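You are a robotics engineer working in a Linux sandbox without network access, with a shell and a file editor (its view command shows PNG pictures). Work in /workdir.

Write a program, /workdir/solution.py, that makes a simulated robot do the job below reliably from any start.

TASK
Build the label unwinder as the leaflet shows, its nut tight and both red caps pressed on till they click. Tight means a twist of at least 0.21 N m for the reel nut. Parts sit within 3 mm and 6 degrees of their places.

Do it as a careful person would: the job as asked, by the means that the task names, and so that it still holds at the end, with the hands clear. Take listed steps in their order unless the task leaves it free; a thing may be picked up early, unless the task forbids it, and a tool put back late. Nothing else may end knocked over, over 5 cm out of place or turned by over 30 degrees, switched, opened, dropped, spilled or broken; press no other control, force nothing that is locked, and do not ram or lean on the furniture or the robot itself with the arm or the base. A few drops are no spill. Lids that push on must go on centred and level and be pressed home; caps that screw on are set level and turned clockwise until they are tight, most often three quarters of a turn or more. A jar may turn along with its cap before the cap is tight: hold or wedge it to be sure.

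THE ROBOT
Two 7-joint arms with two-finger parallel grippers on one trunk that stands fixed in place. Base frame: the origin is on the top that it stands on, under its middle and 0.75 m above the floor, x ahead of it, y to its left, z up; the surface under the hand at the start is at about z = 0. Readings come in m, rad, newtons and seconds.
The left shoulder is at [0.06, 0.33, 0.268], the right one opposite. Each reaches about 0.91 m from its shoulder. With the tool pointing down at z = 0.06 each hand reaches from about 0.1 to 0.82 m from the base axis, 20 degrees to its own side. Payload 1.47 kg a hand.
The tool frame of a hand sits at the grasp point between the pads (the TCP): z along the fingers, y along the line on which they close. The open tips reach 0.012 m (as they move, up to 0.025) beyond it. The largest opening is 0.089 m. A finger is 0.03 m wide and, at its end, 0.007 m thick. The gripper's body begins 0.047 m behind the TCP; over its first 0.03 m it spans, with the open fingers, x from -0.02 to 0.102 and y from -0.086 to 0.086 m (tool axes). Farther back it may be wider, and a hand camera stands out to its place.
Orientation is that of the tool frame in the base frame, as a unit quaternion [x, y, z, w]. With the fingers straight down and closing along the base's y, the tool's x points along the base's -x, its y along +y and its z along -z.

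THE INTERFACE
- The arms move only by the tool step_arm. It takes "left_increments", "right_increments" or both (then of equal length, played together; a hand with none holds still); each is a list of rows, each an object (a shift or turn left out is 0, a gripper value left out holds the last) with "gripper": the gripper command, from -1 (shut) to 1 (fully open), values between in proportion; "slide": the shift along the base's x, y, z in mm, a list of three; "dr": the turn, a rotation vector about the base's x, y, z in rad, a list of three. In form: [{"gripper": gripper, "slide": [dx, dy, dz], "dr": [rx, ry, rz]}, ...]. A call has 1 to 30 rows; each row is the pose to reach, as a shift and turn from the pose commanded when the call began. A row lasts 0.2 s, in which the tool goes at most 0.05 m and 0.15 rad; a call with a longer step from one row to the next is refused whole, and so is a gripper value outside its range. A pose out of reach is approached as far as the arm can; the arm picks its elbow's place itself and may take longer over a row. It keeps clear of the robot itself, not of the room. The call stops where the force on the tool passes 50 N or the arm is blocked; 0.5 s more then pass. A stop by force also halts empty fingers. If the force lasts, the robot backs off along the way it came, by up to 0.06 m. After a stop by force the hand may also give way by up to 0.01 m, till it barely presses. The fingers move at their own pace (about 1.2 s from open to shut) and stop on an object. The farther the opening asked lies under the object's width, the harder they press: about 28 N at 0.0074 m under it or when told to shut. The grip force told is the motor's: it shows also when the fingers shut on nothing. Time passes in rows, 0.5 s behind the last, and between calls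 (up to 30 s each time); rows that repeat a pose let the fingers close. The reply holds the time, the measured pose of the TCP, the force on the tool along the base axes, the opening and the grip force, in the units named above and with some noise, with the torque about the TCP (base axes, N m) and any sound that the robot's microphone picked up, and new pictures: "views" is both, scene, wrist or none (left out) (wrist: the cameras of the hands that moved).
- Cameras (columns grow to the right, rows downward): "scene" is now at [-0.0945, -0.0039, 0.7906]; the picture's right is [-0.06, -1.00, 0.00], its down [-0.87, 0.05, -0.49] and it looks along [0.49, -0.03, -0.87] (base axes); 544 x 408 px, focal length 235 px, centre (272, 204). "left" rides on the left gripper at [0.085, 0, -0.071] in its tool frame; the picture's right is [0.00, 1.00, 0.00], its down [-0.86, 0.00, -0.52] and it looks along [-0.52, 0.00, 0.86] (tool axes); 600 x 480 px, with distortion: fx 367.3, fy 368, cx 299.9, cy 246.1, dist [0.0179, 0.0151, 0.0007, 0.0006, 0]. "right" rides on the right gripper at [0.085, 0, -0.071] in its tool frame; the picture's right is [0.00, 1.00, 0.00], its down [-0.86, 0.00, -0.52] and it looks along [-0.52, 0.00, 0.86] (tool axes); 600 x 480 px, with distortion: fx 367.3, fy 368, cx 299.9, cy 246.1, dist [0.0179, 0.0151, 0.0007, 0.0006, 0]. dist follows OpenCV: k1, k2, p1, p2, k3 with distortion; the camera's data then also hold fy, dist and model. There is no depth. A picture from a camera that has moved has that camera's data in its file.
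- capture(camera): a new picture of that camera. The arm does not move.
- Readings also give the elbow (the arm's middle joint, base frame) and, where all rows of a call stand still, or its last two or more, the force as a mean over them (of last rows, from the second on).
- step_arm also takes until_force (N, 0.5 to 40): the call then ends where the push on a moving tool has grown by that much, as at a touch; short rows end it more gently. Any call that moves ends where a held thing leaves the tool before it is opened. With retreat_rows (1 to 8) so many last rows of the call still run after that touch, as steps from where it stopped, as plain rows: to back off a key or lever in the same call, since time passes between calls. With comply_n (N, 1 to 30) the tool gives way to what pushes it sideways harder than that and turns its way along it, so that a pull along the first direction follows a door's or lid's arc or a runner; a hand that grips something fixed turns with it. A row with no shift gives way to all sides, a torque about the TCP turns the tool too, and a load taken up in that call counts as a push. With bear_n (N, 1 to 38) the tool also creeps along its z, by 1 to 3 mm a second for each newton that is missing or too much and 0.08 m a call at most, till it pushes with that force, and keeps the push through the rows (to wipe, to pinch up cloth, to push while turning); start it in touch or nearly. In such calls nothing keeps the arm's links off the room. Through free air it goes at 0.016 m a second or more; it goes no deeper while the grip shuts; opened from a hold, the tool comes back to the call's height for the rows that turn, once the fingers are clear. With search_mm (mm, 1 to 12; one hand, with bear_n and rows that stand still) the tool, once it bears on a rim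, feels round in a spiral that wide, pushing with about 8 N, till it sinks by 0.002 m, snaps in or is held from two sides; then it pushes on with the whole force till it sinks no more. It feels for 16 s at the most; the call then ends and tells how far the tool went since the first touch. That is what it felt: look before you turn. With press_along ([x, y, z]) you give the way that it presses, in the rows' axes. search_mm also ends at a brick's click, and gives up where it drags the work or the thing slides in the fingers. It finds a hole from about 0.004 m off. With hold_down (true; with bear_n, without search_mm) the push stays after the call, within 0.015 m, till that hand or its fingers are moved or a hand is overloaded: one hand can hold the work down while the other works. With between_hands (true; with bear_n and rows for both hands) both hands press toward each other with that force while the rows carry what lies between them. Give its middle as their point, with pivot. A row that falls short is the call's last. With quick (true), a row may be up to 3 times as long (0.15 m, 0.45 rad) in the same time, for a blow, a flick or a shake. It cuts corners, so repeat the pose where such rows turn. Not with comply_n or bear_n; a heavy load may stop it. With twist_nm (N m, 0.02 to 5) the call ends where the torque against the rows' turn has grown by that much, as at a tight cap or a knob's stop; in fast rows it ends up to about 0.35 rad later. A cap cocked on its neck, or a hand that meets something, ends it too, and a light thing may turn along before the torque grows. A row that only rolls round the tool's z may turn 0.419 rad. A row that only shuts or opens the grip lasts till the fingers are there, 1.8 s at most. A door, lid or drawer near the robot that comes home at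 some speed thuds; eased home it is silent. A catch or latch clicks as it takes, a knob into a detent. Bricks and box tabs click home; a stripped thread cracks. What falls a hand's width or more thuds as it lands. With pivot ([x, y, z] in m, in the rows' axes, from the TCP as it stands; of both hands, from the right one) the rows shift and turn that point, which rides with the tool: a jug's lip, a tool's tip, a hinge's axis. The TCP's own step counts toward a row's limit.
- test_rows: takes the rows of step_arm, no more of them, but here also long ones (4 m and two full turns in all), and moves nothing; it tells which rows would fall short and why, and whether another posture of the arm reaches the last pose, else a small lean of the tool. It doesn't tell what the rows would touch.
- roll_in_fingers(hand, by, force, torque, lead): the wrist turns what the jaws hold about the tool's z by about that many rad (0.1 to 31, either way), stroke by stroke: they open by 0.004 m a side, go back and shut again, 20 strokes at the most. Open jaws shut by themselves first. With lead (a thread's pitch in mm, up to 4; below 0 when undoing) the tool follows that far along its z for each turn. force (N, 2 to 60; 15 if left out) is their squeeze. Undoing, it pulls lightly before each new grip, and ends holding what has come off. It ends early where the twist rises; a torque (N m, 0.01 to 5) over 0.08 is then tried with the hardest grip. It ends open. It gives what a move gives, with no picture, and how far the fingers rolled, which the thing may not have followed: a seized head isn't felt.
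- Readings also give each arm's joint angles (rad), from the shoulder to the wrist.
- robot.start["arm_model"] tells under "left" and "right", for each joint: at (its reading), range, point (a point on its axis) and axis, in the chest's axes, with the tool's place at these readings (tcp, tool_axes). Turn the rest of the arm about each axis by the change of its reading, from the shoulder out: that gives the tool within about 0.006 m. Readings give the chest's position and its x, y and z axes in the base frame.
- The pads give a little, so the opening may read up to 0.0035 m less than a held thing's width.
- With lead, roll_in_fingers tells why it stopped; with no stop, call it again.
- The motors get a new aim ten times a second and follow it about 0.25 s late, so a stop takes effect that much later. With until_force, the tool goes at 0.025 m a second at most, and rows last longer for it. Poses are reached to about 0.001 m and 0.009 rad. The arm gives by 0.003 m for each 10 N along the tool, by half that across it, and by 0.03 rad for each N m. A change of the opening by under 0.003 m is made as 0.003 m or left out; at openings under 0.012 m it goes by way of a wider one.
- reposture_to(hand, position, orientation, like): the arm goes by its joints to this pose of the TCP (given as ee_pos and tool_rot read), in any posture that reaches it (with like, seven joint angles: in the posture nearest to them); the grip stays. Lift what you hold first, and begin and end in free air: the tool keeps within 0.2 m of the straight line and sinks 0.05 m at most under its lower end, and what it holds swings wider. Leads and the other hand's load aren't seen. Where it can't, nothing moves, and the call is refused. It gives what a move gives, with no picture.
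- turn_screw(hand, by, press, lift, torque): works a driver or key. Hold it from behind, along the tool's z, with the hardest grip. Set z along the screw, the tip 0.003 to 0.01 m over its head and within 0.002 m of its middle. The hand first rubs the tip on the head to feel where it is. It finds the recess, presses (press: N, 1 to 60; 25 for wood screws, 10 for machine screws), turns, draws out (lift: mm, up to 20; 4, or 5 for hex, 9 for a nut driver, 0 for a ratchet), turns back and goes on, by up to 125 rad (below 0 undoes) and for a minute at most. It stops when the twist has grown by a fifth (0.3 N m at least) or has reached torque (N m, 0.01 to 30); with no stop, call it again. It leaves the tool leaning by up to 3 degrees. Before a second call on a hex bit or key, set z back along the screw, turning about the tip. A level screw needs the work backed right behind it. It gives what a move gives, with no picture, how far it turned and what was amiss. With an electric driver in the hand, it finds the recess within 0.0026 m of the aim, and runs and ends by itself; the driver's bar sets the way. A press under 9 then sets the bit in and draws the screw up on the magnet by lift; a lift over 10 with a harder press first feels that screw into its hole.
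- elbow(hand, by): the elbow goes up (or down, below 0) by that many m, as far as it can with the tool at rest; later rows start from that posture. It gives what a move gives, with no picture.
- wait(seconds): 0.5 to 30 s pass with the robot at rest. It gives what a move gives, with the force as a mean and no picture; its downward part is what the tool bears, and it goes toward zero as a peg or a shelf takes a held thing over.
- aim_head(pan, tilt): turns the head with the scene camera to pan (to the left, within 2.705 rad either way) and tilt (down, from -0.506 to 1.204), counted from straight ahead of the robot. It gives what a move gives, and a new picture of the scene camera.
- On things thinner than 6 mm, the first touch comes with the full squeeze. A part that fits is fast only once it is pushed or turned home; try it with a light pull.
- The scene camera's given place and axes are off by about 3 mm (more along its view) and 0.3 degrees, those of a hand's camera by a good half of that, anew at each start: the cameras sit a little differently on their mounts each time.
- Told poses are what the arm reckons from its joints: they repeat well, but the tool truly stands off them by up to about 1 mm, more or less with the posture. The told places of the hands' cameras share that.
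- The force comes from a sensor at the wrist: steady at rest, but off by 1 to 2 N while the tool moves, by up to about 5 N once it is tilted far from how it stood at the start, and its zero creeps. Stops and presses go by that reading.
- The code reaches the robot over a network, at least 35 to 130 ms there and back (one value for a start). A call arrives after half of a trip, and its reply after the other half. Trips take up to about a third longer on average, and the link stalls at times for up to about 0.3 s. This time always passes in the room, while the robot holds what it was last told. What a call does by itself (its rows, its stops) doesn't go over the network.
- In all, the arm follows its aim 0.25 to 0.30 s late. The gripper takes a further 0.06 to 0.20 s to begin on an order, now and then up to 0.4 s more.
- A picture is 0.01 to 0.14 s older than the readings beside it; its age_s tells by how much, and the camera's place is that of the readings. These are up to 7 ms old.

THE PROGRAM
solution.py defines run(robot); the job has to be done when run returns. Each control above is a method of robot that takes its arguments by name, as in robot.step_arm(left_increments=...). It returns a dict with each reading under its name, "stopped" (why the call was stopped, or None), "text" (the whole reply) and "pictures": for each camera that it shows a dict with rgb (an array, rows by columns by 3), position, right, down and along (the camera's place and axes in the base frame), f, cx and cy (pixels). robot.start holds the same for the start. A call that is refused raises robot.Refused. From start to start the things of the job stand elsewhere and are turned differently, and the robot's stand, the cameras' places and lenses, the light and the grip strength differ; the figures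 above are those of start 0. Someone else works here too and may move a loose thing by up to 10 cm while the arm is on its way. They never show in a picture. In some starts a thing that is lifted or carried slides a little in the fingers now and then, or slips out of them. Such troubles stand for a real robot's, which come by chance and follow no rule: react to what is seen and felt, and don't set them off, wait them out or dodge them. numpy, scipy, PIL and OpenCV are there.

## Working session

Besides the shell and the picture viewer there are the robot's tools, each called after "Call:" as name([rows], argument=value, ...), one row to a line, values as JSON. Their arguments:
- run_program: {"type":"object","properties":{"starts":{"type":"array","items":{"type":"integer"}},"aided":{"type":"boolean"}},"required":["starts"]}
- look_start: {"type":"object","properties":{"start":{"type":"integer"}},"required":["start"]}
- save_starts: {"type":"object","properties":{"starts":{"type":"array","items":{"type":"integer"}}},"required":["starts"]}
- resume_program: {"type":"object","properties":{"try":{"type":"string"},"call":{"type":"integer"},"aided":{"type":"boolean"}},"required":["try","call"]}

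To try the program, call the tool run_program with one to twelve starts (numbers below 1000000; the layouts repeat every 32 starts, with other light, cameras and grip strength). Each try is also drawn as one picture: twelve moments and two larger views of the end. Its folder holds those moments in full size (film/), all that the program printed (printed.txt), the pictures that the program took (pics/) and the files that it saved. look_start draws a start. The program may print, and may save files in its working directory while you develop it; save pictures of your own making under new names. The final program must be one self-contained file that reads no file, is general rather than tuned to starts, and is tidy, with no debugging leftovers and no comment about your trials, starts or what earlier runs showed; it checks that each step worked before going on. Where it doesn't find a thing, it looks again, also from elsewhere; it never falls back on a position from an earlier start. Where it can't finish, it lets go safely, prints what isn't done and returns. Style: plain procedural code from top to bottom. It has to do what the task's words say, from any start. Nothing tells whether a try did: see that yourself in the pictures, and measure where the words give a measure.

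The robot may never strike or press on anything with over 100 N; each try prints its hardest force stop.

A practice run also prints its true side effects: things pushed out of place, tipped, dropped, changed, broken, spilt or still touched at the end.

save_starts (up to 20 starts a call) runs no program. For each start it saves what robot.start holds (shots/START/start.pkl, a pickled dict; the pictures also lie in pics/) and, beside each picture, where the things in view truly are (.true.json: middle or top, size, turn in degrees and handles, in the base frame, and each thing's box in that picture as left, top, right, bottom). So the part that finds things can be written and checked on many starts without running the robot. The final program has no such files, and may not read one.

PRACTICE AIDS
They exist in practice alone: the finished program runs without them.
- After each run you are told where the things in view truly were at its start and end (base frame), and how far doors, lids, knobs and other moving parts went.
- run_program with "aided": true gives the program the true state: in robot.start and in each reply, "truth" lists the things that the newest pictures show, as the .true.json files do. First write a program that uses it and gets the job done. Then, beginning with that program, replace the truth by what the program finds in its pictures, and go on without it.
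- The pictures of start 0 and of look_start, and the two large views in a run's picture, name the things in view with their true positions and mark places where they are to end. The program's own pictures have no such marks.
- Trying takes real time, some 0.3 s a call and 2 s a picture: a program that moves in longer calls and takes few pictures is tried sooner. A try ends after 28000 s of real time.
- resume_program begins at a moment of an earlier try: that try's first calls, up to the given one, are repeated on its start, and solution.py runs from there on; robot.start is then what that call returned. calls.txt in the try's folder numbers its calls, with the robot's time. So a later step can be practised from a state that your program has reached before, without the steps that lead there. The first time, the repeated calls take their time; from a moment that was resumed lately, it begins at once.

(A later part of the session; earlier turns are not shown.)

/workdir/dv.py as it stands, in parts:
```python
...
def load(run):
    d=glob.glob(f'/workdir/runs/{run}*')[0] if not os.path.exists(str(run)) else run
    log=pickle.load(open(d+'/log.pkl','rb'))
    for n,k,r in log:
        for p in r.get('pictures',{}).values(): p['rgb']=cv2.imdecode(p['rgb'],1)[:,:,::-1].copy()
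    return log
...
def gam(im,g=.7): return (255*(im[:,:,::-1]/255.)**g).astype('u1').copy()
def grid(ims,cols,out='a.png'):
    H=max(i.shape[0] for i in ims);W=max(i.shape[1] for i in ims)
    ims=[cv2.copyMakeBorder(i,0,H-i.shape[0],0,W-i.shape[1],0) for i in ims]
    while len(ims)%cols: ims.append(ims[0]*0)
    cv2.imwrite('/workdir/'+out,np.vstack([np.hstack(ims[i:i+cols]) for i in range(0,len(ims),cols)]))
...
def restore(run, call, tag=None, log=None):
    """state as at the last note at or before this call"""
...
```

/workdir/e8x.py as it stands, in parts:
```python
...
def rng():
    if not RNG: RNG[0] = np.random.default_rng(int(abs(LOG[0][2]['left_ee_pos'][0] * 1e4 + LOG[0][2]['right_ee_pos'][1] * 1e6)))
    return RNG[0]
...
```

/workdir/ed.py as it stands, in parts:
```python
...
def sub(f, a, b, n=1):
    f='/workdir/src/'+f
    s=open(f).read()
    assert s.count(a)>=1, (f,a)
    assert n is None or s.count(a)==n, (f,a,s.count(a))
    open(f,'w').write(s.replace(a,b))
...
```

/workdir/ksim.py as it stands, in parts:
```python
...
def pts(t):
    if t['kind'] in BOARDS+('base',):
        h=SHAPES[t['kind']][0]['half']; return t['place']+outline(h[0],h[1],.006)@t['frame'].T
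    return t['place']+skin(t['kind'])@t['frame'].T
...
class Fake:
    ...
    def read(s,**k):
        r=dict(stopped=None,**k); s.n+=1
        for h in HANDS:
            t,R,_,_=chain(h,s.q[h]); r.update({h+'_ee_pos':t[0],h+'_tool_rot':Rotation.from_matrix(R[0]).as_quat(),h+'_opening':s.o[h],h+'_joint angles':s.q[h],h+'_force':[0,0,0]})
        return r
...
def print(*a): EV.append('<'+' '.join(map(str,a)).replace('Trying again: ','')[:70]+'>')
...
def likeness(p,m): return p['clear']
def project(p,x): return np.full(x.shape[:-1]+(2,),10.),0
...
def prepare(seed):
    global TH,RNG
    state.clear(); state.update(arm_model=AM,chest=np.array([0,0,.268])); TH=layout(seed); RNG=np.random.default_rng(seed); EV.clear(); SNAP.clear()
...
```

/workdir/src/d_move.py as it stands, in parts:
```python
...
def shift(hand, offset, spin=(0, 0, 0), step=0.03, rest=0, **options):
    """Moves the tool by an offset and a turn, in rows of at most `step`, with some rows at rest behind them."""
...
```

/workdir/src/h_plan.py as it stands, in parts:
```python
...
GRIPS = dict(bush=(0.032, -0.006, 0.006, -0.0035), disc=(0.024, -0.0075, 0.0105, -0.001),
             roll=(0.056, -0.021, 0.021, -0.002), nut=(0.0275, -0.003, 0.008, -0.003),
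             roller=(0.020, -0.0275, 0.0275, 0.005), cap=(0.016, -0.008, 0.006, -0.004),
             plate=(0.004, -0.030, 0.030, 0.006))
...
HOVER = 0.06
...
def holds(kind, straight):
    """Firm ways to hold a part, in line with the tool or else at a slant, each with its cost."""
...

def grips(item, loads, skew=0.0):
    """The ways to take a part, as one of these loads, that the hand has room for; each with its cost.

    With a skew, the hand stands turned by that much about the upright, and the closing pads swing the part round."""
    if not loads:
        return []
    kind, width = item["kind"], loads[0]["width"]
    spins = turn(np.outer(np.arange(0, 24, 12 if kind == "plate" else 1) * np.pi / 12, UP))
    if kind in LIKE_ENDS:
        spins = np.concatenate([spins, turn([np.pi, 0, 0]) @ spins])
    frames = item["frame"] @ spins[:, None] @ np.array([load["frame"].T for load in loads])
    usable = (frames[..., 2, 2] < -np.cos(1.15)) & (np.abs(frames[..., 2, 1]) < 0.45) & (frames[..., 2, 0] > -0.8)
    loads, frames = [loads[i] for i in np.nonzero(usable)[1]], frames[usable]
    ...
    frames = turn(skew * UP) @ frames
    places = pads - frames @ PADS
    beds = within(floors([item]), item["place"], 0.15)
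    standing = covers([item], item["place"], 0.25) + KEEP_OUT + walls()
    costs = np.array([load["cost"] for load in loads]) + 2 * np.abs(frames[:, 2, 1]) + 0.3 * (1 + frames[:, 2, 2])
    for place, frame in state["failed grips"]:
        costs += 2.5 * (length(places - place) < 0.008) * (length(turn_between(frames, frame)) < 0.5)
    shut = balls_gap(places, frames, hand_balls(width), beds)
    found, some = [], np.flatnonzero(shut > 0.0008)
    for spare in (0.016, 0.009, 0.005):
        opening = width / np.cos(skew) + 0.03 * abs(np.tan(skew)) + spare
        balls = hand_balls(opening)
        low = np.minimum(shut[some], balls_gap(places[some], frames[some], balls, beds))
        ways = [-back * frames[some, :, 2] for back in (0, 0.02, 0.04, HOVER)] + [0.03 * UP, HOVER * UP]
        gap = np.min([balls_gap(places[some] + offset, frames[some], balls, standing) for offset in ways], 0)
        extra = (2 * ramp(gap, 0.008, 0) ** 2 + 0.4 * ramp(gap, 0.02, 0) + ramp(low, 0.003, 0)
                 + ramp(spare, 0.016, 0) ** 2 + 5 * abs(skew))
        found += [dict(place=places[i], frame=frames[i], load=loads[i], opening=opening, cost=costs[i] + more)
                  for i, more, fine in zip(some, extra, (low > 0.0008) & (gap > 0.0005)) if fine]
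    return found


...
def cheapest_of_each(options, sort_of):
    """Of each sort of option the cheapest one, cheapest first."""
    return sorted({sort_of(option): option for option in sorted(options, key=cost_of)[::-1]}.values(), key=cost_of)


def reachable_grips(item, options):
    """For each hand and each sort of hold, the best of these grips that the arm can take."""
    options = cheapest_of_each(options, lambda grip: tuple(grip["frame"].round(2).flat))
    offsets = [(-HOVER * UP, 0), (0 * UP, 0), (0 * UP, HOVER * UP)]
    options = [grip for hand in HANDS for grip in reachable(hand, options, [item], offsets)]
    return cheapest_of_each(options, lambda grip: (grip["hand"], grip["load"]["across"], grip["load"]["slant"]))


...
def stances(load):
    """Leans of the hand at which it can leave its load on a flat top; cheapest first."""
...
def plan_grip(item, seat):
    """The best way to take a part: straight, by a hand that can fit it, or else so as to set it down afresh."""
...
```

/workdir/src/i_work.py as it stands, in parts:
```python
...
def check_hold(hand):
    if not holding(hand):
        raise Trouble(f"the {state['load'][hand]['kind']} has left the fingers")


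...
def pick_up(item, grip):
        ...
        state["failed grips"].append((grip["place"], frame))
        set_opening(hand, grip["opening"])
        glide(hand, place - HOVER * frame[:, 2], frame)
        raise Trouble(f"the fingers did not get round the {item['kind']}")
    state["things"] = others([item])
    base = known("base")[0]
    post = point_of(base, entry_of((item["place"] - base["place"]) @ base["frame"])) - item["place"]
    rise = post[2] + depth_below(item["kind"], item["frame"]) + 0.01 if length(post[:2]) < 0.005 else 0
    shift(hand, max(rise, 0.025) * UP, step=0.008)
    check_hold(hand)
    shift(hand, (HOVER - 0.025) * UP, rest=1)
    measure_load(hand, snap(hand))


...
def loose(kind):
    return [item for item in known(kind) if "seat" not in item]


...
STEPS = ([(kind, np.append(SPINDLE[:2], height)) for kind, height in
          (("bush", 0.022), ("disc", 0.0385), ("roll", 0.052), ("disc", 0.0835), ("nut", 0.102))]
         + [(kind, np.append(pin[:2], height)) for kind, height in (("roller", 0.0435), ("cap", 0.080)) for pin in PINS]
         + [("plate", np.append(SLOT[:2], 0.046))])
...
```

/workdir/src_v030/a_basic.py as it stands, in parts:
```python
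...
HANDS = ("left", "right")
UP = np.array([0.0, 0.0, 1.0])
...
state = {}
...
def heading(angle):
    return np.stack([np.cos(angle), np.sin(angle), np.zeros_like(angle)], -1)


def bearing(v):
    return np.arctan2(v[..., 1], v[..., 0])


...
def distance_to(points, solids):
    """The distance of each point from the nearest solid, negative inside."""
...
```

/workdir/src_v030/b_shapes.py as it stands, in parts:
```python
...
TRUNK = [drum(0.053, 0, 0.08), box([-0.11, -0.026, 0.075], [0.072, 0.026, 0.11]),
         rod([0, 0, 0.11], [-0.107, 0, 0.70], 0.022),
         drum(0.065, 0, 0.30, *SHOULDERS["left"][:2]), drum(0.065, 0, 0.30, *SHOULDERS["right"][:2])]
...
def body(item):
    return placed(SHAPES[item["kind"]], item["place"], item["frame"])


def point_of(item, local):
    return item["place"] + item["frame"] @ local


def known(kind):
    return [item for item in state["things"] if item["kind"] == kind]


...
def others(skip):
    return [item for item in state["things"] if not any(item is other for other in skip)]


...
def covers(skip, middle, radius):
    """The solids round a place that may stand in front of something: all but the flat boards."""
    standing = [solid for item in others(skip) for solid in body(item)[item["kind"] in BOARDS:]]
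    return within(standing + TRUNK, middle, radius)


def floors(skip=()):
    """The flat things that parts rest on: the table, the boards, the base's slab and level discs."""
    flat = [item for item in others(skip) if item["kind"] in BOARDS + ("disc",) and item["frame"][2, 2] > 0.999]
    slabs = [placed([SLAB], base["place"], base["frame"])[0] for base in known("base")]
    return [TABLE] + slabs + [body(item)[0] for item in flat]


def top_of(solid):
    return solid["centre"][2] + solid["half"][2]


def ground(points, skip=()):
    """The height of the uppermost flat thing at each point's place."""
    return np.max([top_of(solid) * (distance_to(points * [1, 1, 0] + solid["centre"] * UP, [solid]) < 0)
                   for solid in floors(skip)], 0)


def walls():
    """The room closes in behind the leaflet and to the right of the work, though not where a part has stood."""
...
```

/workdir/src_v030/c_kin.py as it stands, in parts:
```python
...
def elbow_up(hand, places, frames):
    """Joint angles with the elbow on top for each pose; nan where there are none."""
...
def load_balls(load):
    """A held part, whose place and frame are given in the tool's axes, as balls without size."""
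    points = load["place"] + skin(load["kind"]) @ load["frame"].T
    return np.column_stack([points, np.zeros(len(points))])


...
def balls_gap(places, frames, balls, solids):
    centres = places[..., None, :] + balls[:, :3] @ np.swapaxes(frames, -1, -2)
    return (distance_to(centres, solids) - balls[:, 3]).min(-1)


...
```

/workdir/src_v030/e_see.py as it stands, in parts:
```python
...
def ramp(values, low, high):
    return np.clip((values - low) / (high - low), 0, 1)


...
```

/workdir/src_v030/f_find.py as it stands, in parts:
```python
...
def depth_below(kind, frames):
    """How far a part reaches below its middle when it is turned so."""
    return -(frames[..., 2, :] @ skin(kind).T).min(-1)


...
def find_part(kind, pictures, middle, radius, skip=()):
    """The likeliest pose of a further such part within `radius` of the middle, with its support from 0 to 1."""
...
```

View /workdir/a.png

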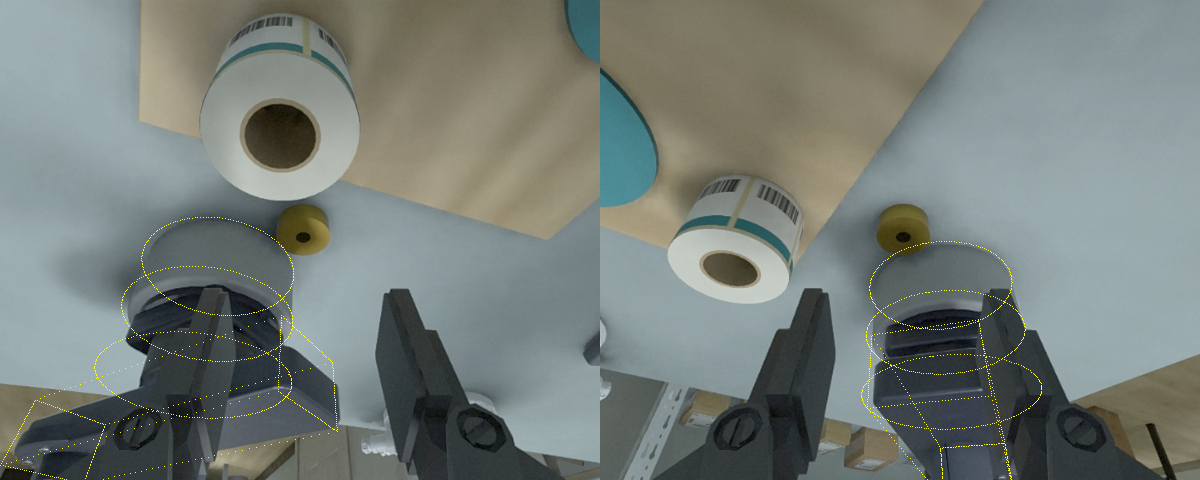

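```bash
cd /workdir && export OMP_NUM_THREADS=1 OPENBLAS_NUM_THREADS=1 && python3 - <<'E'
from ed import *
sub('h_plan.py','''def grips(item, loads, skew=0.0):''','''def gap_along(places, frames, ways, balls, solids):
    """For each pose, the least gap while the balls draw back from it along a way."""
    return np.min([balls_gap(places + back * ways, frames, balls, solids) for back in np.linspace(0, HOVER, 4)], 0)


def grips(item, loads, skew=0.0):''')
sub('h_plan.py','''    With a skew, the hand stands turned by that much about the upright, and the closing pads swing the part round."""''','''    With a skew, the hand stands turned by that much about the upright, and the closing pads swing the part round.
    The way out is straight up or, where something overhangs, back along the fingers."""''')
sub('h_plan.py','''    found, some = [], np.flatnonzero(shut > 0.0008)
''','''    found, some = [], np.flatnonzero(shut > 0.0008)
    backs = -frames[some, :, 2]
    may_back_out = gap_along(0.005 * backs, np.eye(3), backs, load_balls(item), beds + standing) > 0.001
''')
sub('h_plan.py','''        ways = [-back * frames[some, :, 2] for back in (0, 0.02, 0.04, HOVER)] + [0.03 * UP, HOVER * UP]
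        gap = np.min([balls_gap(places[some] + offset, frames[some], balls, standing) for offset in ways], 0)
        extra = (2 * ramp(gap, 0.008, 0) ** 2 + 0.4 * ramp(gap, 0.02, 0) + ramp(low, 0.003, 0)
                 + ramp(spare, 0.016, 0) ** 2 + 5 * abs(skew))
        found += [dict(place=places[i], frame=frames[i], load=loads[i], opening=opening, cost=costs[i] + more)
                  for i, more, fine in zip(some, extra, (low > 0.0008) & (gap > 0.0005)) if fine]
''','''        gap, above = (gap_along(places[some], frames[some], ways, balls, standing) for ways in (backs, UP))
        backs_out = may_back_out & (above < np.minimum(gap - 0.001, 0.008))
        gap, ways = np.where(backs_out, gap, np.minimum(gap, above)), np.where(backs_out[:, None], backs, UP)
        extra = (2 * ramp(gap, 0.008, 0) ** 2 + 0.4 * ramp(gap, 0.02, 0) + ramp(low, 0.003, 0)
                 + ramp(spare, 0.016, 0) ** 2 + 5 * abs(skew) + 0.5 * backs_out)
        found += [dict(place=places[i], frame=frames[i], load=loads[i], opening=opening, out=way, cost=costs[i] + more)
                  for i, way, more, fine in zip(some, ways, extra, (low > 0.0008) & (gap > 0.0005)) if fine]
''')
sub('i_work.py','''    shift(hand, max(rise, 0.025) * UP, step=0.008)
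    check_hold(hand)
    shift(hand, (HOVER - 0.025) * UP, rest=1)
''','''    shift(hand, max(rise, 0.025) * grip["out"], step=0.008)
    check_hold(hand)
    shift(hand, (HOVER - 0.025) * grip["out"], rest=1)
''')
E
cat > q4.py <<'E'
from dv import *
import time
log,pic=restore('031_start343',64,'inspect')
item=loose('bush')[0]; seat=STEPS[0][1]
for n,loads in (('slant',holds('bush',False)),):
    loads=[dict(load,cost=load['cost']+way['cost']) for load in loads for way in stances(load)[:1]]
    g=grips(item,loads); print(' grips',len(g),sorted({(round(np.degrees(x['load']['slant'])),round(np.degrees(bearing(x['frame'][:,2])))) for x in g}))
    print(' reach',len(reachable_grips(item,g)))
    for x in cheapest_of_each(g, lambda grip: tuple(grip["frame"].round(2).flat)):
        for h in HANDS: print('   ',h,x['frame'][:,2].round(2),x['frame'][2,0].round(2),round(x['cost'],1),elbow_up(h,x['place'],x['frame']).round(2))
p=plan_grip(item,seat); print(p and (p['hand'],p['cost'],p['out'],p['load']['slant']))
E
python3 q4.py
```

```text
 grips 31 [(-35, -173), (-35, -158), (35, -173), (35, -158), (55, 172), (65, 172), (150, -173)]
 reach 8
    left [-0.5  -0.06 -0.87] -0.5 2.4 [[1.27 0.05 0.   2.68 0.86 0.71 0.65]]
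    right [-0.5  -0.06 -0.87] -0.5 2.4 [[1.29 0.16 0.   2.52 0.68 0.81 0.6 ]]
    left [-0.57 -0.07 -0.82] -0.57 2.9 [[1.21 0.09 0.   2.65 0.89 0.8  0.57]]
    right [-0.57 -0.07 -0.82] -0.57 2.9 [[1.24 0.21 0.   2.47 0.72 0.9  0.53]]
    left [-0.57 -0.07 -0.82] 0.57 2.9 [[ 1.21  0.09  0.    2.65  0.89  0.8  -2.58]]
    right [-0.57 -0.07 -0.82] 0.57 2.9 [[ 1.24  0.21  0.    2.47  0.72  0.9  -2.61]]
    left [-0.53 -0.22 -0.82] -0.57 3.7 [[1.23 0.03 0.   2.74 1.12 0.69 0.6 ]]
    right [-0.53 -0.22 -0.82] -0.57 3.7 [[1.26 0.28 0.   2.36 0.55 1.   0.45]]
    left [-0.53 -0.22 -0.82] 0.57 3.7 [[ 1.23  0.03  0.    2.74  1.12  0.69 -2.54]]
    right [-0.53 -0.22 -0.82] 0.57 3.7 [[ 1.26  0.28  0.    2.36  0.55  1.   -2.69]]
    left [-0.9   0.12 -0.42] 0.91 3.8 [[ 0.97  0.56  0.    2.21  0.75  1.4  -2.87]]
    right [-0.9   0.12 -0.42] 0.91 3.8 [[ 0.93  0.5   0.    2.33  0.97  1.3  -2.86]]
    left [-0.81  0.11 -0.57] 0.82 4.4 [[ 1.04  0.41  0.    2.33  0.75  1.23 -2.82]]
    right [-0.81  0.11 -0.57] 0.82 4.4 [[ 1.01  0.36  0.    2.43  0.97  1.13 -2.79]]
('right', np.float64(5.846986358001376), array([0.4962, 0.0616, 0.866 ]), np.float64(2.6179938779914944))
```

```bash
cd /workdir && for d in runs/02[158]_start* runs/03[01]_start*; do grep -H -B4 -A8 -E 'did not get round|not where it was' $d/notes.txt | grep -E ' (plan|spot|inspect|Trying) ' | sed 's/runs.//; s/.notes.txt//' | cut -c1-100; done | head -70; cat resume.py
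```

```text
021_start101-43 plan disc [228.5  71.   18.5] ax[-0.0, 0.0, 1.0] s=0.84 right True 0 [ 0.  0. 24.] 0
021_start101:46 Trying again: the disc is not where it was.
021_start101-50 inspect disc [191.3  37.9  23.1] ax[0.02, 0.09, 1.0] s=0.31
021_start101-54 spot disc [188.4  35.9  18.5] ax[-0.0, 0.0, 1.0] s=0.82
021_start101-54 plan disc [188.4  35.9  18.5] ax[-0.0, 0.0, 1.0] s=0.82 right True 0 [ 0.  0. 24.] 0
021_start108-225 plan roller [ 146.1 -275.2    9.8] ax[0.84, -0.55, 0.0] s=0.78 left False 65 [ 8.  
021_start108:232 Trying again: the fingers did not get round the roller.
021_start108-237 inspect roller [ 145.9 -275.4    9.5] ax[-0.84, 0.55, 0.0] s=0.80
021_start108-237 plan roller [ 145.9 -275.4    9.5] ax[-0.84, 0.55, 0.0] s=0.80 left False -110 [11.
021_start108:244 Trying again: the fingers did not get round the roller.
021_start108-249 inspect roller [ 145.9 -275.5    9.4] ax[-0.84, 0.55, 0.0] s=0.81
021_start108-249 plan roller [ 145.9 -275.5    9.4] ax[-0.84, 0.55, 0.0] s=0.81 left False 75 [-2.5 
021_start108:256 Trying again: the fingers did not get round the roller.
021_start108-261 inspect roller [ 145.9 -275.3    9.7] ax[-0.83, 0.55, 0.0] s=0.81
021_start108-261 plan roller [ 145.9 -275.3    9.7] ax[-0.83, 0.55, 0.0] s=0.81 left False 65 [ 8.  
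021_start108:269 Trying again: the fingers did not get round the roller.
021_start108-274 inspect roller [ 145.9 -275.3    9.5] ax[-0.84, 0.55, 0.0] s=0.81
021_start108-274 plan roller [ 145.9 -275.3    9.5] ax[-0.84, 0.55, 0.0] s=0.81 left False -110 [11.
021_start108:281 Trying again: the fingers did not get round the roller.
021_start108-286 inspect roller [ 146.1 -275.3    9.5] ax[-0.84, 0.55, 0.0] s=0.81
021_start108-286 plan roller [ 146.1 -275.3    9.5] ax[-0.84, 0.55, 0.0] s=0.81 left False 75 [-2.5 
021_start108:293 Trying again: the fingers did not get round the roller.
021_start108-298 inspect roller [ 146.1 -275.3    9.6] ax[-0.83, 0.55, 0.0] s=0.81
021_start108-298 plan roller [ 146.1 -275.3    9.6] ax[-0.83, 0.55, 0.0] s=0.81 left False 65 [ 8.  
021_start108:306 Trying again: the fingers did not get round the roller.
021_start108-311 inspect roller [ 146.1 -275.5    9.5] ax[-0.84, 0.55, 0.0] s=0.81
021_start108-311 plan roller [ 146.1 -275.5    9.5] ax[-0.84, 0.55, 0.0] s=0.81 left False -110 [11.
021_start108:318 Trying again: the fingers did not get round the roller.
021_start108-323 inspect roller [ 146.  -275.5    9.5] ax[-0.83, 0.55, 0.0] s=0.81
021_start108-323 plan roller [ 146.  -275.5    9.5] ax[-0.83, 0.55, 0.0] s=0.81 left False 75 [-2.5 
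021_start108:330 Trying again: the fingers did not get round the roller.
021_start121-239 plan roller [ 594.6 -452.6   10.3] ax[0.5, -0.87, 0.0] s=0.77 right False 65 [-12.7
021_start121:247 Trying again: the fingers did not get round the roller.
021_start121-251 inspect roller [ 595.1 -452.2    9.9] ax[-0.49, 0.87, 0.01] s=0.69
021_start121-251 plan roller [ 595.1 -452.2    9.9] ax[-0.49, 0.87, 0.01] s=0.69 right False 75 [ 0.
021_start121-275 inspect roller [123.6 125.7  35.5] ax[0.0, 0.0, 1.0] s=0.72
021_start121-275 plan roller [123.6 125.7  35.5] ax[0.0, 0.0, 1.0] s=0.72 right True 0 [-0.  0. 30.]
021_start121-321 plan cap [ 403.3 -303.6    8.7] ax[-0.46, 0.89, 0.03] s=0.77 right False -65 [-0.9 
021_start121:328 Trying again: the fingers did not get round the cap.
021_start121-332 inspect cap [ 403.  -303.5    8.6] ax[-0.46, 0.89, 0.03] s=0.78
021_start121-332 plan cap [ 403.  -303.5    8.6] ax[-0.46, 0.89, 0.03] s=0.78 right False -65 [-0.9 
021_start121:340 Trying again: the fingers did not get round the cap.
021_start121-344 inspect cap [ 403.  -303.5    8.7] ax[-0.46, 0.89, 0.03] s=0.79
021_start121-344 plan cap [ 403.  -303.5    8.7] ax[-0.46, 0.89, 0.03] s=0.79 right False 110 [-10.1
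025_start143-23 spot roll [53.7 88.7 29.9] ax[0.04, 0.08, 1.0] s=0.85
025_start143-23 spot bush [108.8  12.8  14. ] ax[-0.0, 0.0, 1.0] s=0.89
025_start143-23 plan bush [108.8  12.8  14. ] ax[-0.0, 0.0, 1.0] s=0.89 right True 0 [ 0.   0.  25.2
025_start143:26 Trying again: the bush is not where it was.
025_start143-32 inspect bush [108.8  12.8  14. ] ax[0.0, 0.0, 1.0] s=0.00
025_start143-38 spot bush [113.   77.8  13.8] ax[-0.1, 0.04, 0.99] s=0.88
025_start143-42 inspect bush [111.8  78.   14. ] ax[0.0, -0.0, 1.0] s=0.88
025_start143-42 plan bush [111.8  78.   14. ] ax[0.0, -0.0, 1.0] s=0.88 right True 0 [ 0.   0.  21.2
025_start144-60 plan roll [ 96.9 103.2  29. ] ax[0.0, 0.0, 1.0] s=0.82 right True 0 [ 0.  0. 20.] 0.
025_start144:68 Trying again: the fingers did not get round the roll.
025_start144-72 inspect roll [127.1  93.   50.8] ax[-0.64, -0.56, 0.53] s=0.16
025_start144-76 spot roll [164.2  69.2  29. ] ax[-0.0, 0.0, 1.0] s=0.80
025_start144-76 plan roll [164.2  69.2  29. ] ax[-0.0, 0.0, 1.0] s=0.80 right True 0 [ 0.  0. 20.] 0
025_start159-69 plan roll [88.3 75.9 29. ] ax[0.0, 0.0, 1.0] s=0.82 right True 0 [ 0.  0. 24.] 0.072
025_start159:77 Trying again: the fingers did not get round the roll.
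025_start159-83 inspect roll [74.7 69.1 35.1] ax[-0.8, -0.6, 0.02] s=0.15
025_start159-87 spot roll [148.6  23.2  29. ] ax[-0.0, 0.0, 1.0] s=0.83
025_start159-87 plan roll [148.6  23.2  29. ] ax[-0.0, 0.0, 1.0] s=0.83 right True 0 [ 0.  0. 20.] 0
028_start193-38 plan disc [227.6  88.2  18.5] ax[0.0, -0.0, 1.0] s=0.81 right True 0 [ 0.  0. 24.] 0
028_start193:41 Trying again: the disc is not where it was.
028_start193-45 inspect disc [194.1  40.8  10. ] ax[0.02, 0.05, -1.0] s=0.40
028_start193-49 spot disc [189.5  36.1  18.5] ax[0.0, -0.0, 1.0] s=0.83
028_start193-49 plan disc [189.5  36.1  18.5] ax[0.0, -0.0, 1.0] s=0.83 right True 0 [ 0.  0. 24.] 0
028_start195-234 plan cap [ 570.9 -383.6    8. ] ax[0.0, -0.0, 1.0] s=0.89 right True 0 [-8.  0. 21.
028_start195:242 Trying again: the fingers did not get round the cap.
028_start195-247 inspect cap [ 570.9 -383.4    8. ] ax[0.0, -0.0, 1.0] s=0.80

def resumed(robot, run, call):
    S = [s for s in pickle.load(open(f'/workdir/runs/{run}/states.pkl', 'rb')) if s[0] <= call]
    state['shunned']=dict(left=[],right=[]); state['room to the right']=.46; state.update(pickle.loads(S[-1][2])); state.update(robot=robot, reading=robot.start)
    log = pickle.load(open(f'/workdir/runs/{run}/log.pkl', 'rb'))
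    raw = next(r['pictures']['scene'] for n, k, r in log if n == 'capture')
    raw['rgb'] = cv2.imdecode(raw['rgb'], 1)[:, :, ::-1].copy()
    state['pictures'] = [develop('scene', raw)]
```

```bash
cd /workdir && export OMP_NUM_THREADS=1 OPENBLAS_NUM_THREADS=1 && sed -i "s/state\['room to the right'\]=.46;/state['room to the right']=.46; state['way back']=dict(left=[],right=[]);/" resume.py && cat > mv.py <<'E'
"""moved-part planning test: python3 mv.py first last"""
exec(open('/workdir/ksim.py').read().split("if __name__")[0])
def case(seed):
    prepare(1024+seed%32); rng=np.random.default_rng(seed); rb=Fake()
    state.update({"robot":rb,"reading":rb.start,"things":TH,"load":dict.fromkeys(HANDS),"mount":dict(left=0,right=0),"active":"right","failed grips":[],"last seen":{},"shunned":dict(left=[],right=[]),"way back":dict(left=[],right=[]),"room to the right":.46,"clicked":False,"pictures":[dict(clear=np.ones((20,20),'f'))]})
    walls(); n=rng.choice([0,0,0,1,2,2,3,4,5,6,7,8]); b=known('base')[0]
    for kind,seat in STEPS[:n]:
        L=loose(kind); L[rng.integers(len(L))].update(place=point_of(b,seat),frame=b['frame'],seat=seat,sure=True)
    kind,seat=STEPS[n]; L=loose(kind); t=L[rng.integers(len(L))]; g0=ground(t['place'],[t])
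    if .1<abs(t['frame'][2,2])<.99: t['frame']=np.eye(3)
    for _ in range(200):
        p=t['place']+rng.uniform(.03,.1)*heading(rng.uniform(0,6.3)); p[2]=g0+depth_below(kind,t['frame']); q=pts(dict(t,place=p))
        if ground(p,[t])==g0 and distance_to(q,floors([t])).min()>-1e-4 and min(distance_to(np.vstack([q,p]),covers([t],p,.3)).min(),distance_to(np.vstack([pts(o) for o in others([t]) if o['kind'] in GRIPS]+[[s['centre'] for s in body(known('guide board')[0])[1:]]]),body(dict(t,place=p))).min())>.002: break
    else: return None
    t.update(place=p,sure=True); return t,seat
def describe(t):
    near=[(o['kind'],round(distance_to(pts(t),body(o)[o['kind']=='guide board' and t['place'][2]-depth_below(t['kind'],t['frame'])>.004:]).min()*1000)) for o in others([t])]+[('trunk',round(distance_to(pts(t),TRUNK).min()*1000))]
    return f"{t['kind']} {t['place']} {t['frame'][:,2].round(2)} {[x for x in near if x[1]<25]}"
if __name__=='__main__':
    N=0
    for seed in (range(int(sys.argv[1]),int(sys.argv[2])) if ',' not in sys.argv[1] else map(int,sys.argv[1].strip(',').split(','))):
        c=case(seed)
        if c is None: continue
        N+=1; p=plan_grip(*c)
        if p is None or p['cost']>9 or ',' in sys.argv[1]: _print(seed,'NONE' if p is None else f"cost {p['cost']:.1f} {p['hand']} across {p['load']['across']} slant {np.degrees(p['load']['slant']):.0f}",describe(c[0]),flush=True)
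    _print('cases',N)
E
sed -i "s/body(o)\[o\['kind'\]=='guide board' and t\['place'\]\[2\]-depth_below(t\['kind'\],t\['frame'\])>.004:\]/body(o)[int(o['kind']=='guide board' and t['place'][2]-depth_below(t['kind'],t['frame'])>.004):]/" mv.py
(timeout 560 python3 mv.py 0 400 > mv_a.txt 2>&1 &  timeout 560 python3 mv.py 400 800 > mv_b.txt 2>&1; wait); cat mv_a.txt mv_b.txt
```

```text
26 cost 10.3 right across 2 slant 0 cap [ 0.635 -0.218  0.008] [0.8  0.6  0.02] []
44 cost 11.2 left across 2 slant 0 roller [ 0.124 -0.24   0.01 ] [-0.84  0.55  0.  ] []
89 cost 10.3 right across 0 slant 90 cap [ 0.427 -0.258  0.008] [-0.45  0.89  0.02] [('base', 8)]
122 cost 9.9 right across 0 slant 90 cap [ 0.613 -0.229  0.008] [0.8  0.6  0.02] []
166 cost 9.4 right across 0 slant 65 cap [ 0.507 -0.201  0.008] [ 0.47 -0.88  0.  ] [('leaflet', 12), ('base', 18)]
208 cost 9.7 right across 0 slant -90 cap [ 0.379 -0.293  0.008] [-0.78 -0.63  0.  ] []
720 cost 10.9 right across 2 slant 0 cap [ 0.439 -0.225  0.008] [-0.78 -0.63  0.  ] [('base', 10), ('guide board', 15)]
```

```bash
cd /workdir && export OMP_NUM_THREADS=1 OPENBLAS_NUM_THREADS=1 && grep -A14 'DROP nut' runs/031_start324/notes.txt | cut -c1-120; ls -la runs/031_start324/; cat src/e_see.py
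```

```text
196 DROP nut 0.003321 0
199 confirm 0.2155 0.7889 [ 0.  -0.3 -2.1] -174.4
203 confirm 0.2049 0.8241 [-0.6  0.1  1.1] -174.4
204 Trying again: the nut is not on its post.
208 inspect nut [349.1 -28.2 102. ] ax[0.0, 0.0, 1.0] s=0.00
212 spot nut [336.4 -88.2  31. ] ax[-0.08, -0.18, 0.98] s=0.37
216 spot nut [453.5 109.3  14. ] ax[-0.79, -0.26, -0.55] s=0.44
221 inspect nut [463.5  97.   13. ] ax[0.96, 0.28, -0.03] s=0.14
225 spot nut [400.1 -91.5  25.2] ax[-0.09, 0.86, 0.51] s=0.49
230 inspect nut [389.  -72.4  33.8] ax[0.62, -0.51, -0.6] s=0.32
234 spot nut [454.5 134.1  18.6] ax[-0.92, -0.28, -0.26] s=0.22
240 spot nut [ 675.  -131.8   15.2] ax[0.16, -0.98, 0.07] s=0.57
246 inspect nut [ 685.2 -122.8   12.6] ax[-0.24, 0.88, 0.4] s=0.48
250 spot nut [412.    5.7  27.1] ax[-0.91, -0.08, 0.41] s=0.61
254 inspect nut [412.6 -14.3  31.8] ax[-0.98, -0.09, 0.19] s=0.34
total 34356
drwxr-xr-x   4 agent agent     4096 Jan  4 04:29 .
drwxr-xr-x 118 agent agent     4096 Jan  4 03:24 ..
-rw-r--r--   1 agent agent    17671 Jan  1  1970 calls.txt
drwxr-xr-x   2 agent agent     4096 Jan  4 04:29 film
-rw-r--r--   1 agent agent  1310161 Jan  1  1970 film.png
-rw-r--r--   1 agent agent 32643704 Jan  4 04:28 log.pkl
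-rw-r--r--   1 agent agent    14089 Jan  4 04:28 notes.txt
drwxr-xr-x   2 agent agent    24576 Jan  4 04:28 pics
-rw-r--r--   1 agent agent       88 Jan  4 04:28 printed.txt
-rw-r--r--   1 agent agent    94854 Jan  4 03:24 solution.py
-rw-r--r--   1 agent agent  1044165 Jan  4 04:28 states.pkl


# ---------------------------------------------------------------- pictures and their colours

def project(picture, points):
    """The pixels at which points show, and their depths."""
    local = (points - picture["position"]) @ picture["axes"]
    depth = np.maximum(local[..., 2], 0.005)
    return local[..., :2] / depth[..., None] * picture["f"] + picture["centre"], depth


def rays(picture, stride):
    """The direction of sight for every so many pixels."""
    rows, columns = picture["clear"].shape
    pixels = np.stack(np.meshgrid(np.arange(stride // 2, columns, stride), np.arange(stride // 2, rows, stride)), -1)
    flat = (pixels - picture["centre"]) / picture["f"]
    return np.concatenate([flat, np.ones_like(flat[..., :1])], -1) @ picture["axes"].T


def on_table(picture, stride):
    sight = rays(picture, stride)
    return picture["position"] - sight * picture["position"][2] / np.minimum(sight[..., 2:], -0.05)


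def sample(image, pixels):
    flat = pixels.reshape(-1, pixels.shape[-2], 2).astype(np.float32)
    values = np.concatenate([cv2.remap(image, flat[i:i + 30000], None, cv2.INTER_LINEAR)
                             for i in range(0, len(flat), 30000)])
    return values.reshape(pixels.shape[:-1] + image.shape[2:])


def mount(picture):
    """Sets the camera's place from the told one and what is known of its mount."""
    picture["position"] = picture["told"] + picture["axes"] @ state["mount"].get(picture["camera"], np.zeros(3))


def table_colour(picture, chroma):
    """The table's colour as this camera shows it; all other colours are judged against it."""
    within_reach = length(on_table(picture, 4) - [0.3, -0.05, 0]) < 0.45
    values = chroma[2::4, 2::4][(picture["clear"][2::4, 2::4] > 0) & within_reach]
    colour = state["table colour"].get(picture["camera"])
    if colour is None:
        counts, reds, blues = np.histogram2d(*values.T, 50, [(-0.3, 0.1), (-0.2, 0.2)])
        peak = np.unravel_index(cv2.GaussianBlur(counts, (0, 0), 1.2).argmax(), counts.shape)
        colour = state["table colour"][picture["camera"]] = np.array([reds[peak[0]], blues[peak[1]]]) + 0.004
    for _ in range(3):
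        close = values[length(values - colour) < 0.03]
        colour = (close.sum(0) + 300 * colour) / (len(close) + 300)
    return colour


def without_border(rgb):
    return np.pad(np.ones(rgb[4:-4, 4:-4].shape[:2], np.float32), 4)


def develop(camera, raw):
    """Makes a camera's picture ready for measuring: no distortion, the hand masked, colours balanced."""
    rgb = raw["rgb"].astype(np.float32)
    lens = np.array([[raw["f"], 0, raw["cx"]], [0, raw.get("fy", raw["f"]), raw["cy"]], [0, 0, 1]])
    plain = np.array([[raw["f"], 0, raw["cx"]], [0, raw["f"], raw["cy"]], [0, 0, 1]])
    maps = cv2.initUndistortRectifyMap(lens, np.array(raw.get("dist", np.zeros(5)), float), None, plain,
                                       rgb.shape[1::-1], cv2.CV_32FC1)
    rgb = cv2.remap(rgb, *maps, cv2.INTER_CUBIC, borderMode=cv2.BORDER_REPLICATE).clip(0, 255)
    axes = Rotation.from_matrix(np.column_stack([raw["right"], raw["down"], raw["along"]])).as_matrix()
    picture = dict(camera=camera, told=np.array(raw["position"]), axes=axes, f=raw["f"], lens=plain, maps={},
                   centre=plain[:2, 2], rgb=cv2.GaussianBlur(rgb, (0, 0), 0.7), clear=without_border(rgb))
    mount(picture)
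    if camera in HANDS:
        tcp, frame = pose_of(camera)
        picture["tool"] = (tcp, frame)
        balls = hand_balls(opening_of(camera))
        balls = balls[balls[:, 2] > -0.06]
        for pixel, depth, radius in zip(*project(picture, tcp + balls[:, :3] @ frame.T), balls[:, 3]):
            cv2.circle(picture["clear"], pixel.round().astype(int).tolist(),
                       int((radius + 0.003) / depth * picture["f"]), 0, -1)
        if state["load"][camera]:
            pixels = project(picture, tcp + load_balls(state["load"][camera])[:, :3] @ frame.T)[0]
            hull = cv2.convexHull(pixels.round().astype(np.int32))
            cv2.fillConvexPoly(picture["clear"], hull, 0)
            cv2.polylines(picture["clear"], [hull], True, 0, 16)
    logs = np.log(cv2.GaussianBlur(rgb, (0, 0), 1.3 if camera in HANDS else 0.7) + 4)
    chroma = logs[..., [0, 2]] - logs[..., [1]]
    picture.update(light=logs.mean(2), chroma=(chroma - table_colour(picture, chroma)).astype(np.float32))
    return picture


def ramp(values, low, high):
    return np.clip((values - low) / (high - low), 0, 1)


def likeness(picture, material):
    """For each pixel, from 0 to 1, how much it looks like the material."""
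    if material not in picture["maps"]:
        red, blue = picture["chroma"][..., 0], picture["chroma"][..., 1]

        def near(red_there, blue_there, radius):
            return ramp(np.hypot(red - red_there, blue - blue_there), 1.8 * radius, radius)

        if material == "table":
            value = near(0, 0, 0.03)
        elif material == "wood":
            value = near(0.25, -0.29, 0.08)
        elif material == "grey":
            value = near(0.035, 0.075, 0.032)
        elif material == "white":
            glare = ramp(picture["rgb"].min(2), 215, 235) * ramp(picture["rgb"][..., 0], 240, 250)
            value = np.max([near(0.07, -0.025, 0.02), near(0.09, -0.055, 0.038), near(0.13, -0.13, 0.038), glare], 0)
        elif material == "red":
            value = ramp(red, 0.38, 0.58) * ramp(blue + 0.6 * red, -0.1, 0.05)
        elif material == "teal":
            value = ramp(red, -0.08, -0.2)
        elif material == "brass":
            value = ramp(blue, -0.42, -0.58) * ramp(red + 0.5 * blue, 0.2, 0.1)
        elif material == "edge":
            steps = length(cv2.morphologyEx(np.log(picture["rgb"] + 20), cv2.MORPH_GRADIENT, np.ones((5, 5), np.uint8)))
            value = ramp(cv2.GaussianBlur(steps - np.median(steps), (0, 0), 1.2), 0.02, 0.16)
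        elif material == "shade":
            value = -picture["light"]
        else:
            size = 2 * int(0.022 * picture["f"] / picture["position"][2]) + 1
            darker = cv2.morphologyEx(picture["light"], cv2.MORPH_BLACKHAT, np.ones((size, size), np.uint8))
            value = np.maximum(ramp(darker, 0.15, 0.35) * near(0.07, 0.03, 0.11), near(0.08, 0.04, 0.022))
        picture["maps"][material] = value.astype(np.float32)
    return picture["maps"][material]


def open_view(picture, solids):
    """The pixels that show neither the hand nor one of the solids."""
    covered = hidden(picture["position"], on_table(picture, 4), solids, -0.004)
    return picture["clear"] * cv2.resize((~covered).astype(np.float32), picture["clear"].shape[::-1])


# ---------------------------------------------------------------- rough search by colour

def layers(pictures, masks, material, corner, size, step, heights):
    """For level planes over the table: how much each spot looks like the material, as a mean of the pictures."""
    total, weight = np.zeros((2, len(heights), size, size), np.float32)
    for picture, mask in zip(pictures, masks):
        both = np.dstack([likeness(picture, material) * mask, mask])
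        for i, height in enumerate(heights):
            plane = np.column_stack([[0, step, 0], [step, 0, 0], corner + height * UP - picture["position"]])
            warped = cv2.warpPerspective(both, picture["lens"] @ picture["axes"].T @ plane, (size, size),
                                         flags=cv2.INTER_LINEAR | cv2.WARP_INVERSE_MAP)
            total[i] += warped[..., 0]
            weight[i] += warped[..., 1]
    return (total + 0.002) / (weight + 0.01)


def sweep(pictures, masks, marks, poses, middle, radius, step):
    """Slides a pattern over the table within `radius` of the middle, once for each pose (height, frame).

    The marks are groups (material, points, weight). Gives the places tried and a score for each pose and place."""
    reach = max(length(points).max() for _, points, _ in marks)
    rim, span = int(reach / step) + 2, 2 * int(radius / step) + 1
    corner = (middle - step * (rim + span // 2)) * [1, 1, 0]
    scores = np.zeros((len(poses), span, span), np.float32)
    for material, points, weight in marks:
        cells = np.round(np.array([points @ frame.T + height * UP for height, frame in poses]) / step).astype(int)
        levels, index = np.unique(cells[..., 2], return_inverse=True)
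        volume = layers(pictures, masks, material, corner, span + 2 * rim, step, levels * step) * (weight / len(points))
        for score, spots, planes in zip(scores, cells + rim, index.reshape(len(poses), -1)):
            for (x, y, _), plane in zip(spots, planes):
                score += volume[plane, x:x + span, y:y + span]
    grid = np.stack(np.meshgrid(np.arange(span), np.arange(span), [0], indexing="ij"), -1)[:, :, 0]
    return corner + step * (grid + [rim, rim, 0]), scores


# ---------------------------------------------------------------- exact fit by edges

@functools.cache
def sharp_edges(kind):
    """Points on the rims and edges of a shape, with the direction of the edge at each."""
    points, tangents = [], []
    for solid in SHAPES[kind] + OPENINGS.get(kind, []):
        half = solid["half"]
        sides = (-1, 1) if half[2] else (0,)
        if solid["round"]:
            angles = np.linspace(0, 2 * np.pi, 16 if half[0] < 0.006 else 48, endpoint=False)
            edges = [(heading(angles) + side * UP, heading(angles + np.pi / 2)) for side in sides]
        else:
            edges = []
            for axis in np.flatnonzero(half):
                along = np.eye(3)[axis]
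                shares = np.linspace(-1, 1, 26 if half[axis] > 0.018 else 6)[1:-1, None]
                corners = {tuple([x, y, z] * (1 - along)) for x in (-1, 1) for y in (-1, 1) for z in sides}
                edges += [(corner + shares * along, np.tile(along, (len(shares), 1))) for corner in sorted(corners)]
        points += [solid["centre"] + (line * half) @ solid["frame"].T for line, _ in edges]
        tangents += [direction @ solid["frame"].T for _, direction in edges]
    return np.vstack(points), np.vstack(tangents)


def visible_edges(kind, eyes):
    """For each eye, given in the shape's axes: edge points, their directions, and which of them it sees."""
    points, tangents = ([np.broadcast_to(values, (len(eyes),) + values.shape)] for values in sharp_edges(kind))
    for solid in SHAPES[kind]:
        if solid["round"]:
            radius, _, half = solid["half"]
            towards = eyes - solid["centre"]
            spread = np.arccos(np.minimum(1, radius / length(towards[:, :2])))
            levels = np.linspace(-half, half, 18 if half > 0.012 else 7 if half > 0.003 else 3)[1:-1, None] * UP
            for side in (-1, 1):
                points.append(solid["centre"] + radius * heading(bearing(towards) + side * spread)[:, None] + levels)
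                tangents.append(np.broadcast_to(UP, points[-1].shape))
    points = np.concatenate(points, 1)
    return points, np.concatenate(tangents, 1), ~hidden(eyes[:, None], points, SHAPES[kind])


def match_edges(kind, places, frames, picture, reach, occluders):
    """Looks, for each pose, across every visible edge for the nearest clear step in the picture.

    Gives the edge points, how each one's pixel moves with it, its distance from the step (px),
    the step's strength from 0 to 1, and which points could be judged at all."""
    eye = picture["position"]
    points, tangents, seen = visible_edges(kind, apply(np.swapaxes(frames, 1, 2), eye - places))
    points = places[:, None] + points @ np.swapaxes(frames, 1, 2)
    pixels, depth = project(picture, points)
    seen &= sample(picture["clear"], pixels) > 0.99
    seen[seen] = ~hidden(eye, points[seen], occluders)
    gradient, miss, strength = np.zeros(points.shape), np.zeros(seen.shape), np.zeros(seen.shape)
    if seen.any():
        along = unit(project(picture, points + 0.0005 * tangents @ np.swapaxes(frames, 1, 2))[0] - pixels)[seen]
        across, pixels = along[:, ::-1] * [1, -1], pixels[seen]
        pace = max(1, reach / 5)
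        offsets = pace * np.arange(-np.ceil(reach / pace) - 2, np.ceil(reach / pace) + 3)
        line = pixels[:, None] + offsets[:, None] * across[:, None]
        profile = sum(sample(picture["rgb"], line + aside * along[:, None]) for aside in (-1.2, 0, 1.2)) / 3
        steps = length(profile[:, 2:] - profile[:, :-2]) / (profile.mean((1, 2))[:, None] + 25)
        before, here, after = steps[:, :-2], steps[:, 1:-1], steps[:, 2:]
        clear = ((here >= before) & (here > after)) * here ** 2 / (here ** 2 + (0.07 * pace ** 2) ** 2)
        best = np.arange(len(here)), (clear * np.exp(-(offsets[2:-2] / reach) ** 2)).argmax(1)
        bend = np.minimum(before[best] - 2 * here[best] + after[best], -1e-6)
        miss[seen] = offsets[2:-2][best[1]] + pace * np.clip(0.5 * (before[best] - after[best]) / bend, -0.5, 0.5)
        strength[seen] = clear[best]
        inward = -np.sum(across * (pixels - picture["centre"]), 1, keepdims=True)
        gradient[seen] = np.hstack([picture["f"] * across, inward]) @ picture["axes"].T / depth[seen, None]
    return points, gradient, miss, strength, seen


def fit(kind, places, frames, pictures, leeway, occluders, reaches, nudges=0.0, enough=0.14):
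    """Draws each pose, from a start that is nudged off it, onto the edges in the pictures.

    Leeway and nudges are six numbers: a shift and a turn. Each picture may be off by a little of its own.
    Gives the new places and frames and, from 0 to 1, how well the pictures bear out each pose;
    that takes at least the share `enough` of its edges in view."""
    places, first = np.reshape(places, (-1, 3)), np.reshape(frames, (-1, 3, 3))
    stiffness = 3 / np.square(list(leeway) + [0.0005] * 3 * len(pictures))
    change = np.zeros((len(places), len(stiffness)))
    change[:, :6] = nudges
    for reach in reaches:
        frames = turn(change[:, 3:6]) @ first
        normal, pull = np.tile(np.diag(stiffness), (len(places), 1, 1)), -stiffness * change
        found = tried = 0
        for i, picture in enumerate(pictures):
            own = slice(6 + 3 * i, 9 + 3 * i)
            middles = places + change[:, :3] + change[:, own]
            points, gradient, miss, strength, seen = match_edges(kind, middles, frames, picture, reach, occluders)
            rows = np.zeros(seen.shape + stiffness.shape)
            rows[..., :3] = rows[..., own] = gradient
            rows[..., 3:6] = np.cross(points - middles[:, None], gradient)
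            weighted = np.swapaxes(rows * (strength / (1 + (miss / max(0.7, reach / 2)) ** 2))[..., None], 1, 2)
            normal += weighted @ rows
            pull += apply(weighted, miss)
            found, tried = found + np.sum(strength * np.exp(-(miss / 1.2) ** 2), 1), tried + seen.sum(1)
        change += np.linalg.solve(normal, pull[..., None])[..., 0]
    shifts = change[:, :3] + change[:, 6:].reshape(len(places), -1, 3).mean(1)
    return places + shifts, turn(change[:, 3:6]) @ first, found / np.maximum(tried, enough * seen.shape[1])


def scatter(spread, count):
    """Nudges of up to `spread`; the first is none."""
    return np.random.default_rng(0).uniform(-1, 1, (count, 6)) * spread * (np.arange(count) > 0)[:, None]


def settle(item, pictures, leeway, spread, occluders, turns=(0,), count=12):
    """Fits a thing from many starts round its supposed pose, and gives it with the pose that suits best."""
    frames = np.repeat(item["frame"] @ turn(np.outer(turns, UP)), count, 0)
    places, frames, support = fit(item["kind"], [item["place"]] * len(frames), frames, pictures, leeway, occluders,
                                  (8, 6, 4, 3, 2, 1.5, 1.5, 1.5), np.tile(scatter(spread, count), (len(turns), 1)))
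    best = support.argmax()
    return dict(item, place=places[best], frame=frames[best], support=float(support[best]))
```

```bash
cd /workdir && export OMP_NUM_THREADS=1 OPENBLAS_NUM_THREADS=1 && cat > q5.py <<'E'
from dv import *
log,pic=restore('031_start324',212,'spot')
C=[i for i,(n,k,r) in enumerate(log) if n=='capture' and 204<i<=226]; print(C)
P=[pic(i) for i in C]; X=np.array([.358,-.07,.084])
ims=[]
for p in P[:4]:
    u=project(p,X)[0]; ims.append(cv2.resize(cv2.getRectSubPix(gam(p['rgb']),(140,140),(float(u[0]),float(u[1]))),None,fx=2,fy=2))
for p in P[:4]:
    u=project(p,X)[0]; ims.append(cv2.resize(cv2.getRectSubPix(np.dstack([255*likeness(p,'black')]*3).astype('u1'),(140,140),(float(u[0]),float(u[1]))),None,fx=2,fy=2))
grid(ims,4)
print([top_of(s) for s in floors()])
print(find_part('nut',P[2:4],X*[1,1,0],.19)); print(find_part('nut',P[2:4],X*[1,1,0],.03)); print(find_part('nut',P[:2],X,.03))
E
python3 q5.py
```

```text
[206, 208, 210, 212, 214, 216, 218, 221, 223, 225]
[np.float64(0.0), np.float64(0.016), np.float64(0.008), np.float64(0.008), np.float64(0.030999999999999993), np.float64(0.076)]
{'kind': 'nut', 'place': array([ 0.4039, -0.0426,  0.03  ]), 'frame': array([[ 0.2517, -0.0997,  0.9627],
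       [ 0.0252,  0.995 ,  0.0965],
       [-0.9675,  0.    ,  0.253 ]]), 'support': 0.3775791630943469}
{'kind': 'nut', 'place': array([ 0.3392, -0.0853,  0.0379]), 'frame': array([[-0.5707,  0.8136, -0.111 ],
       [-0.7987, -0.5814, -0.1554],
       [-0.1909,  0.    ,  0.9816]]), 'support': 0.3484826990886979}
{'kind': 'nut', 'place': array([ 0.3881, -0.0603,  0.0374]), 'frame': array([[-0.0289,  0.6171,  0.7863],
       [ 0.0227,  0.7869, -0.6167],
       [-0.9993,  0.    , -0.0368]]), 'support': 0.3864473277491418}
```

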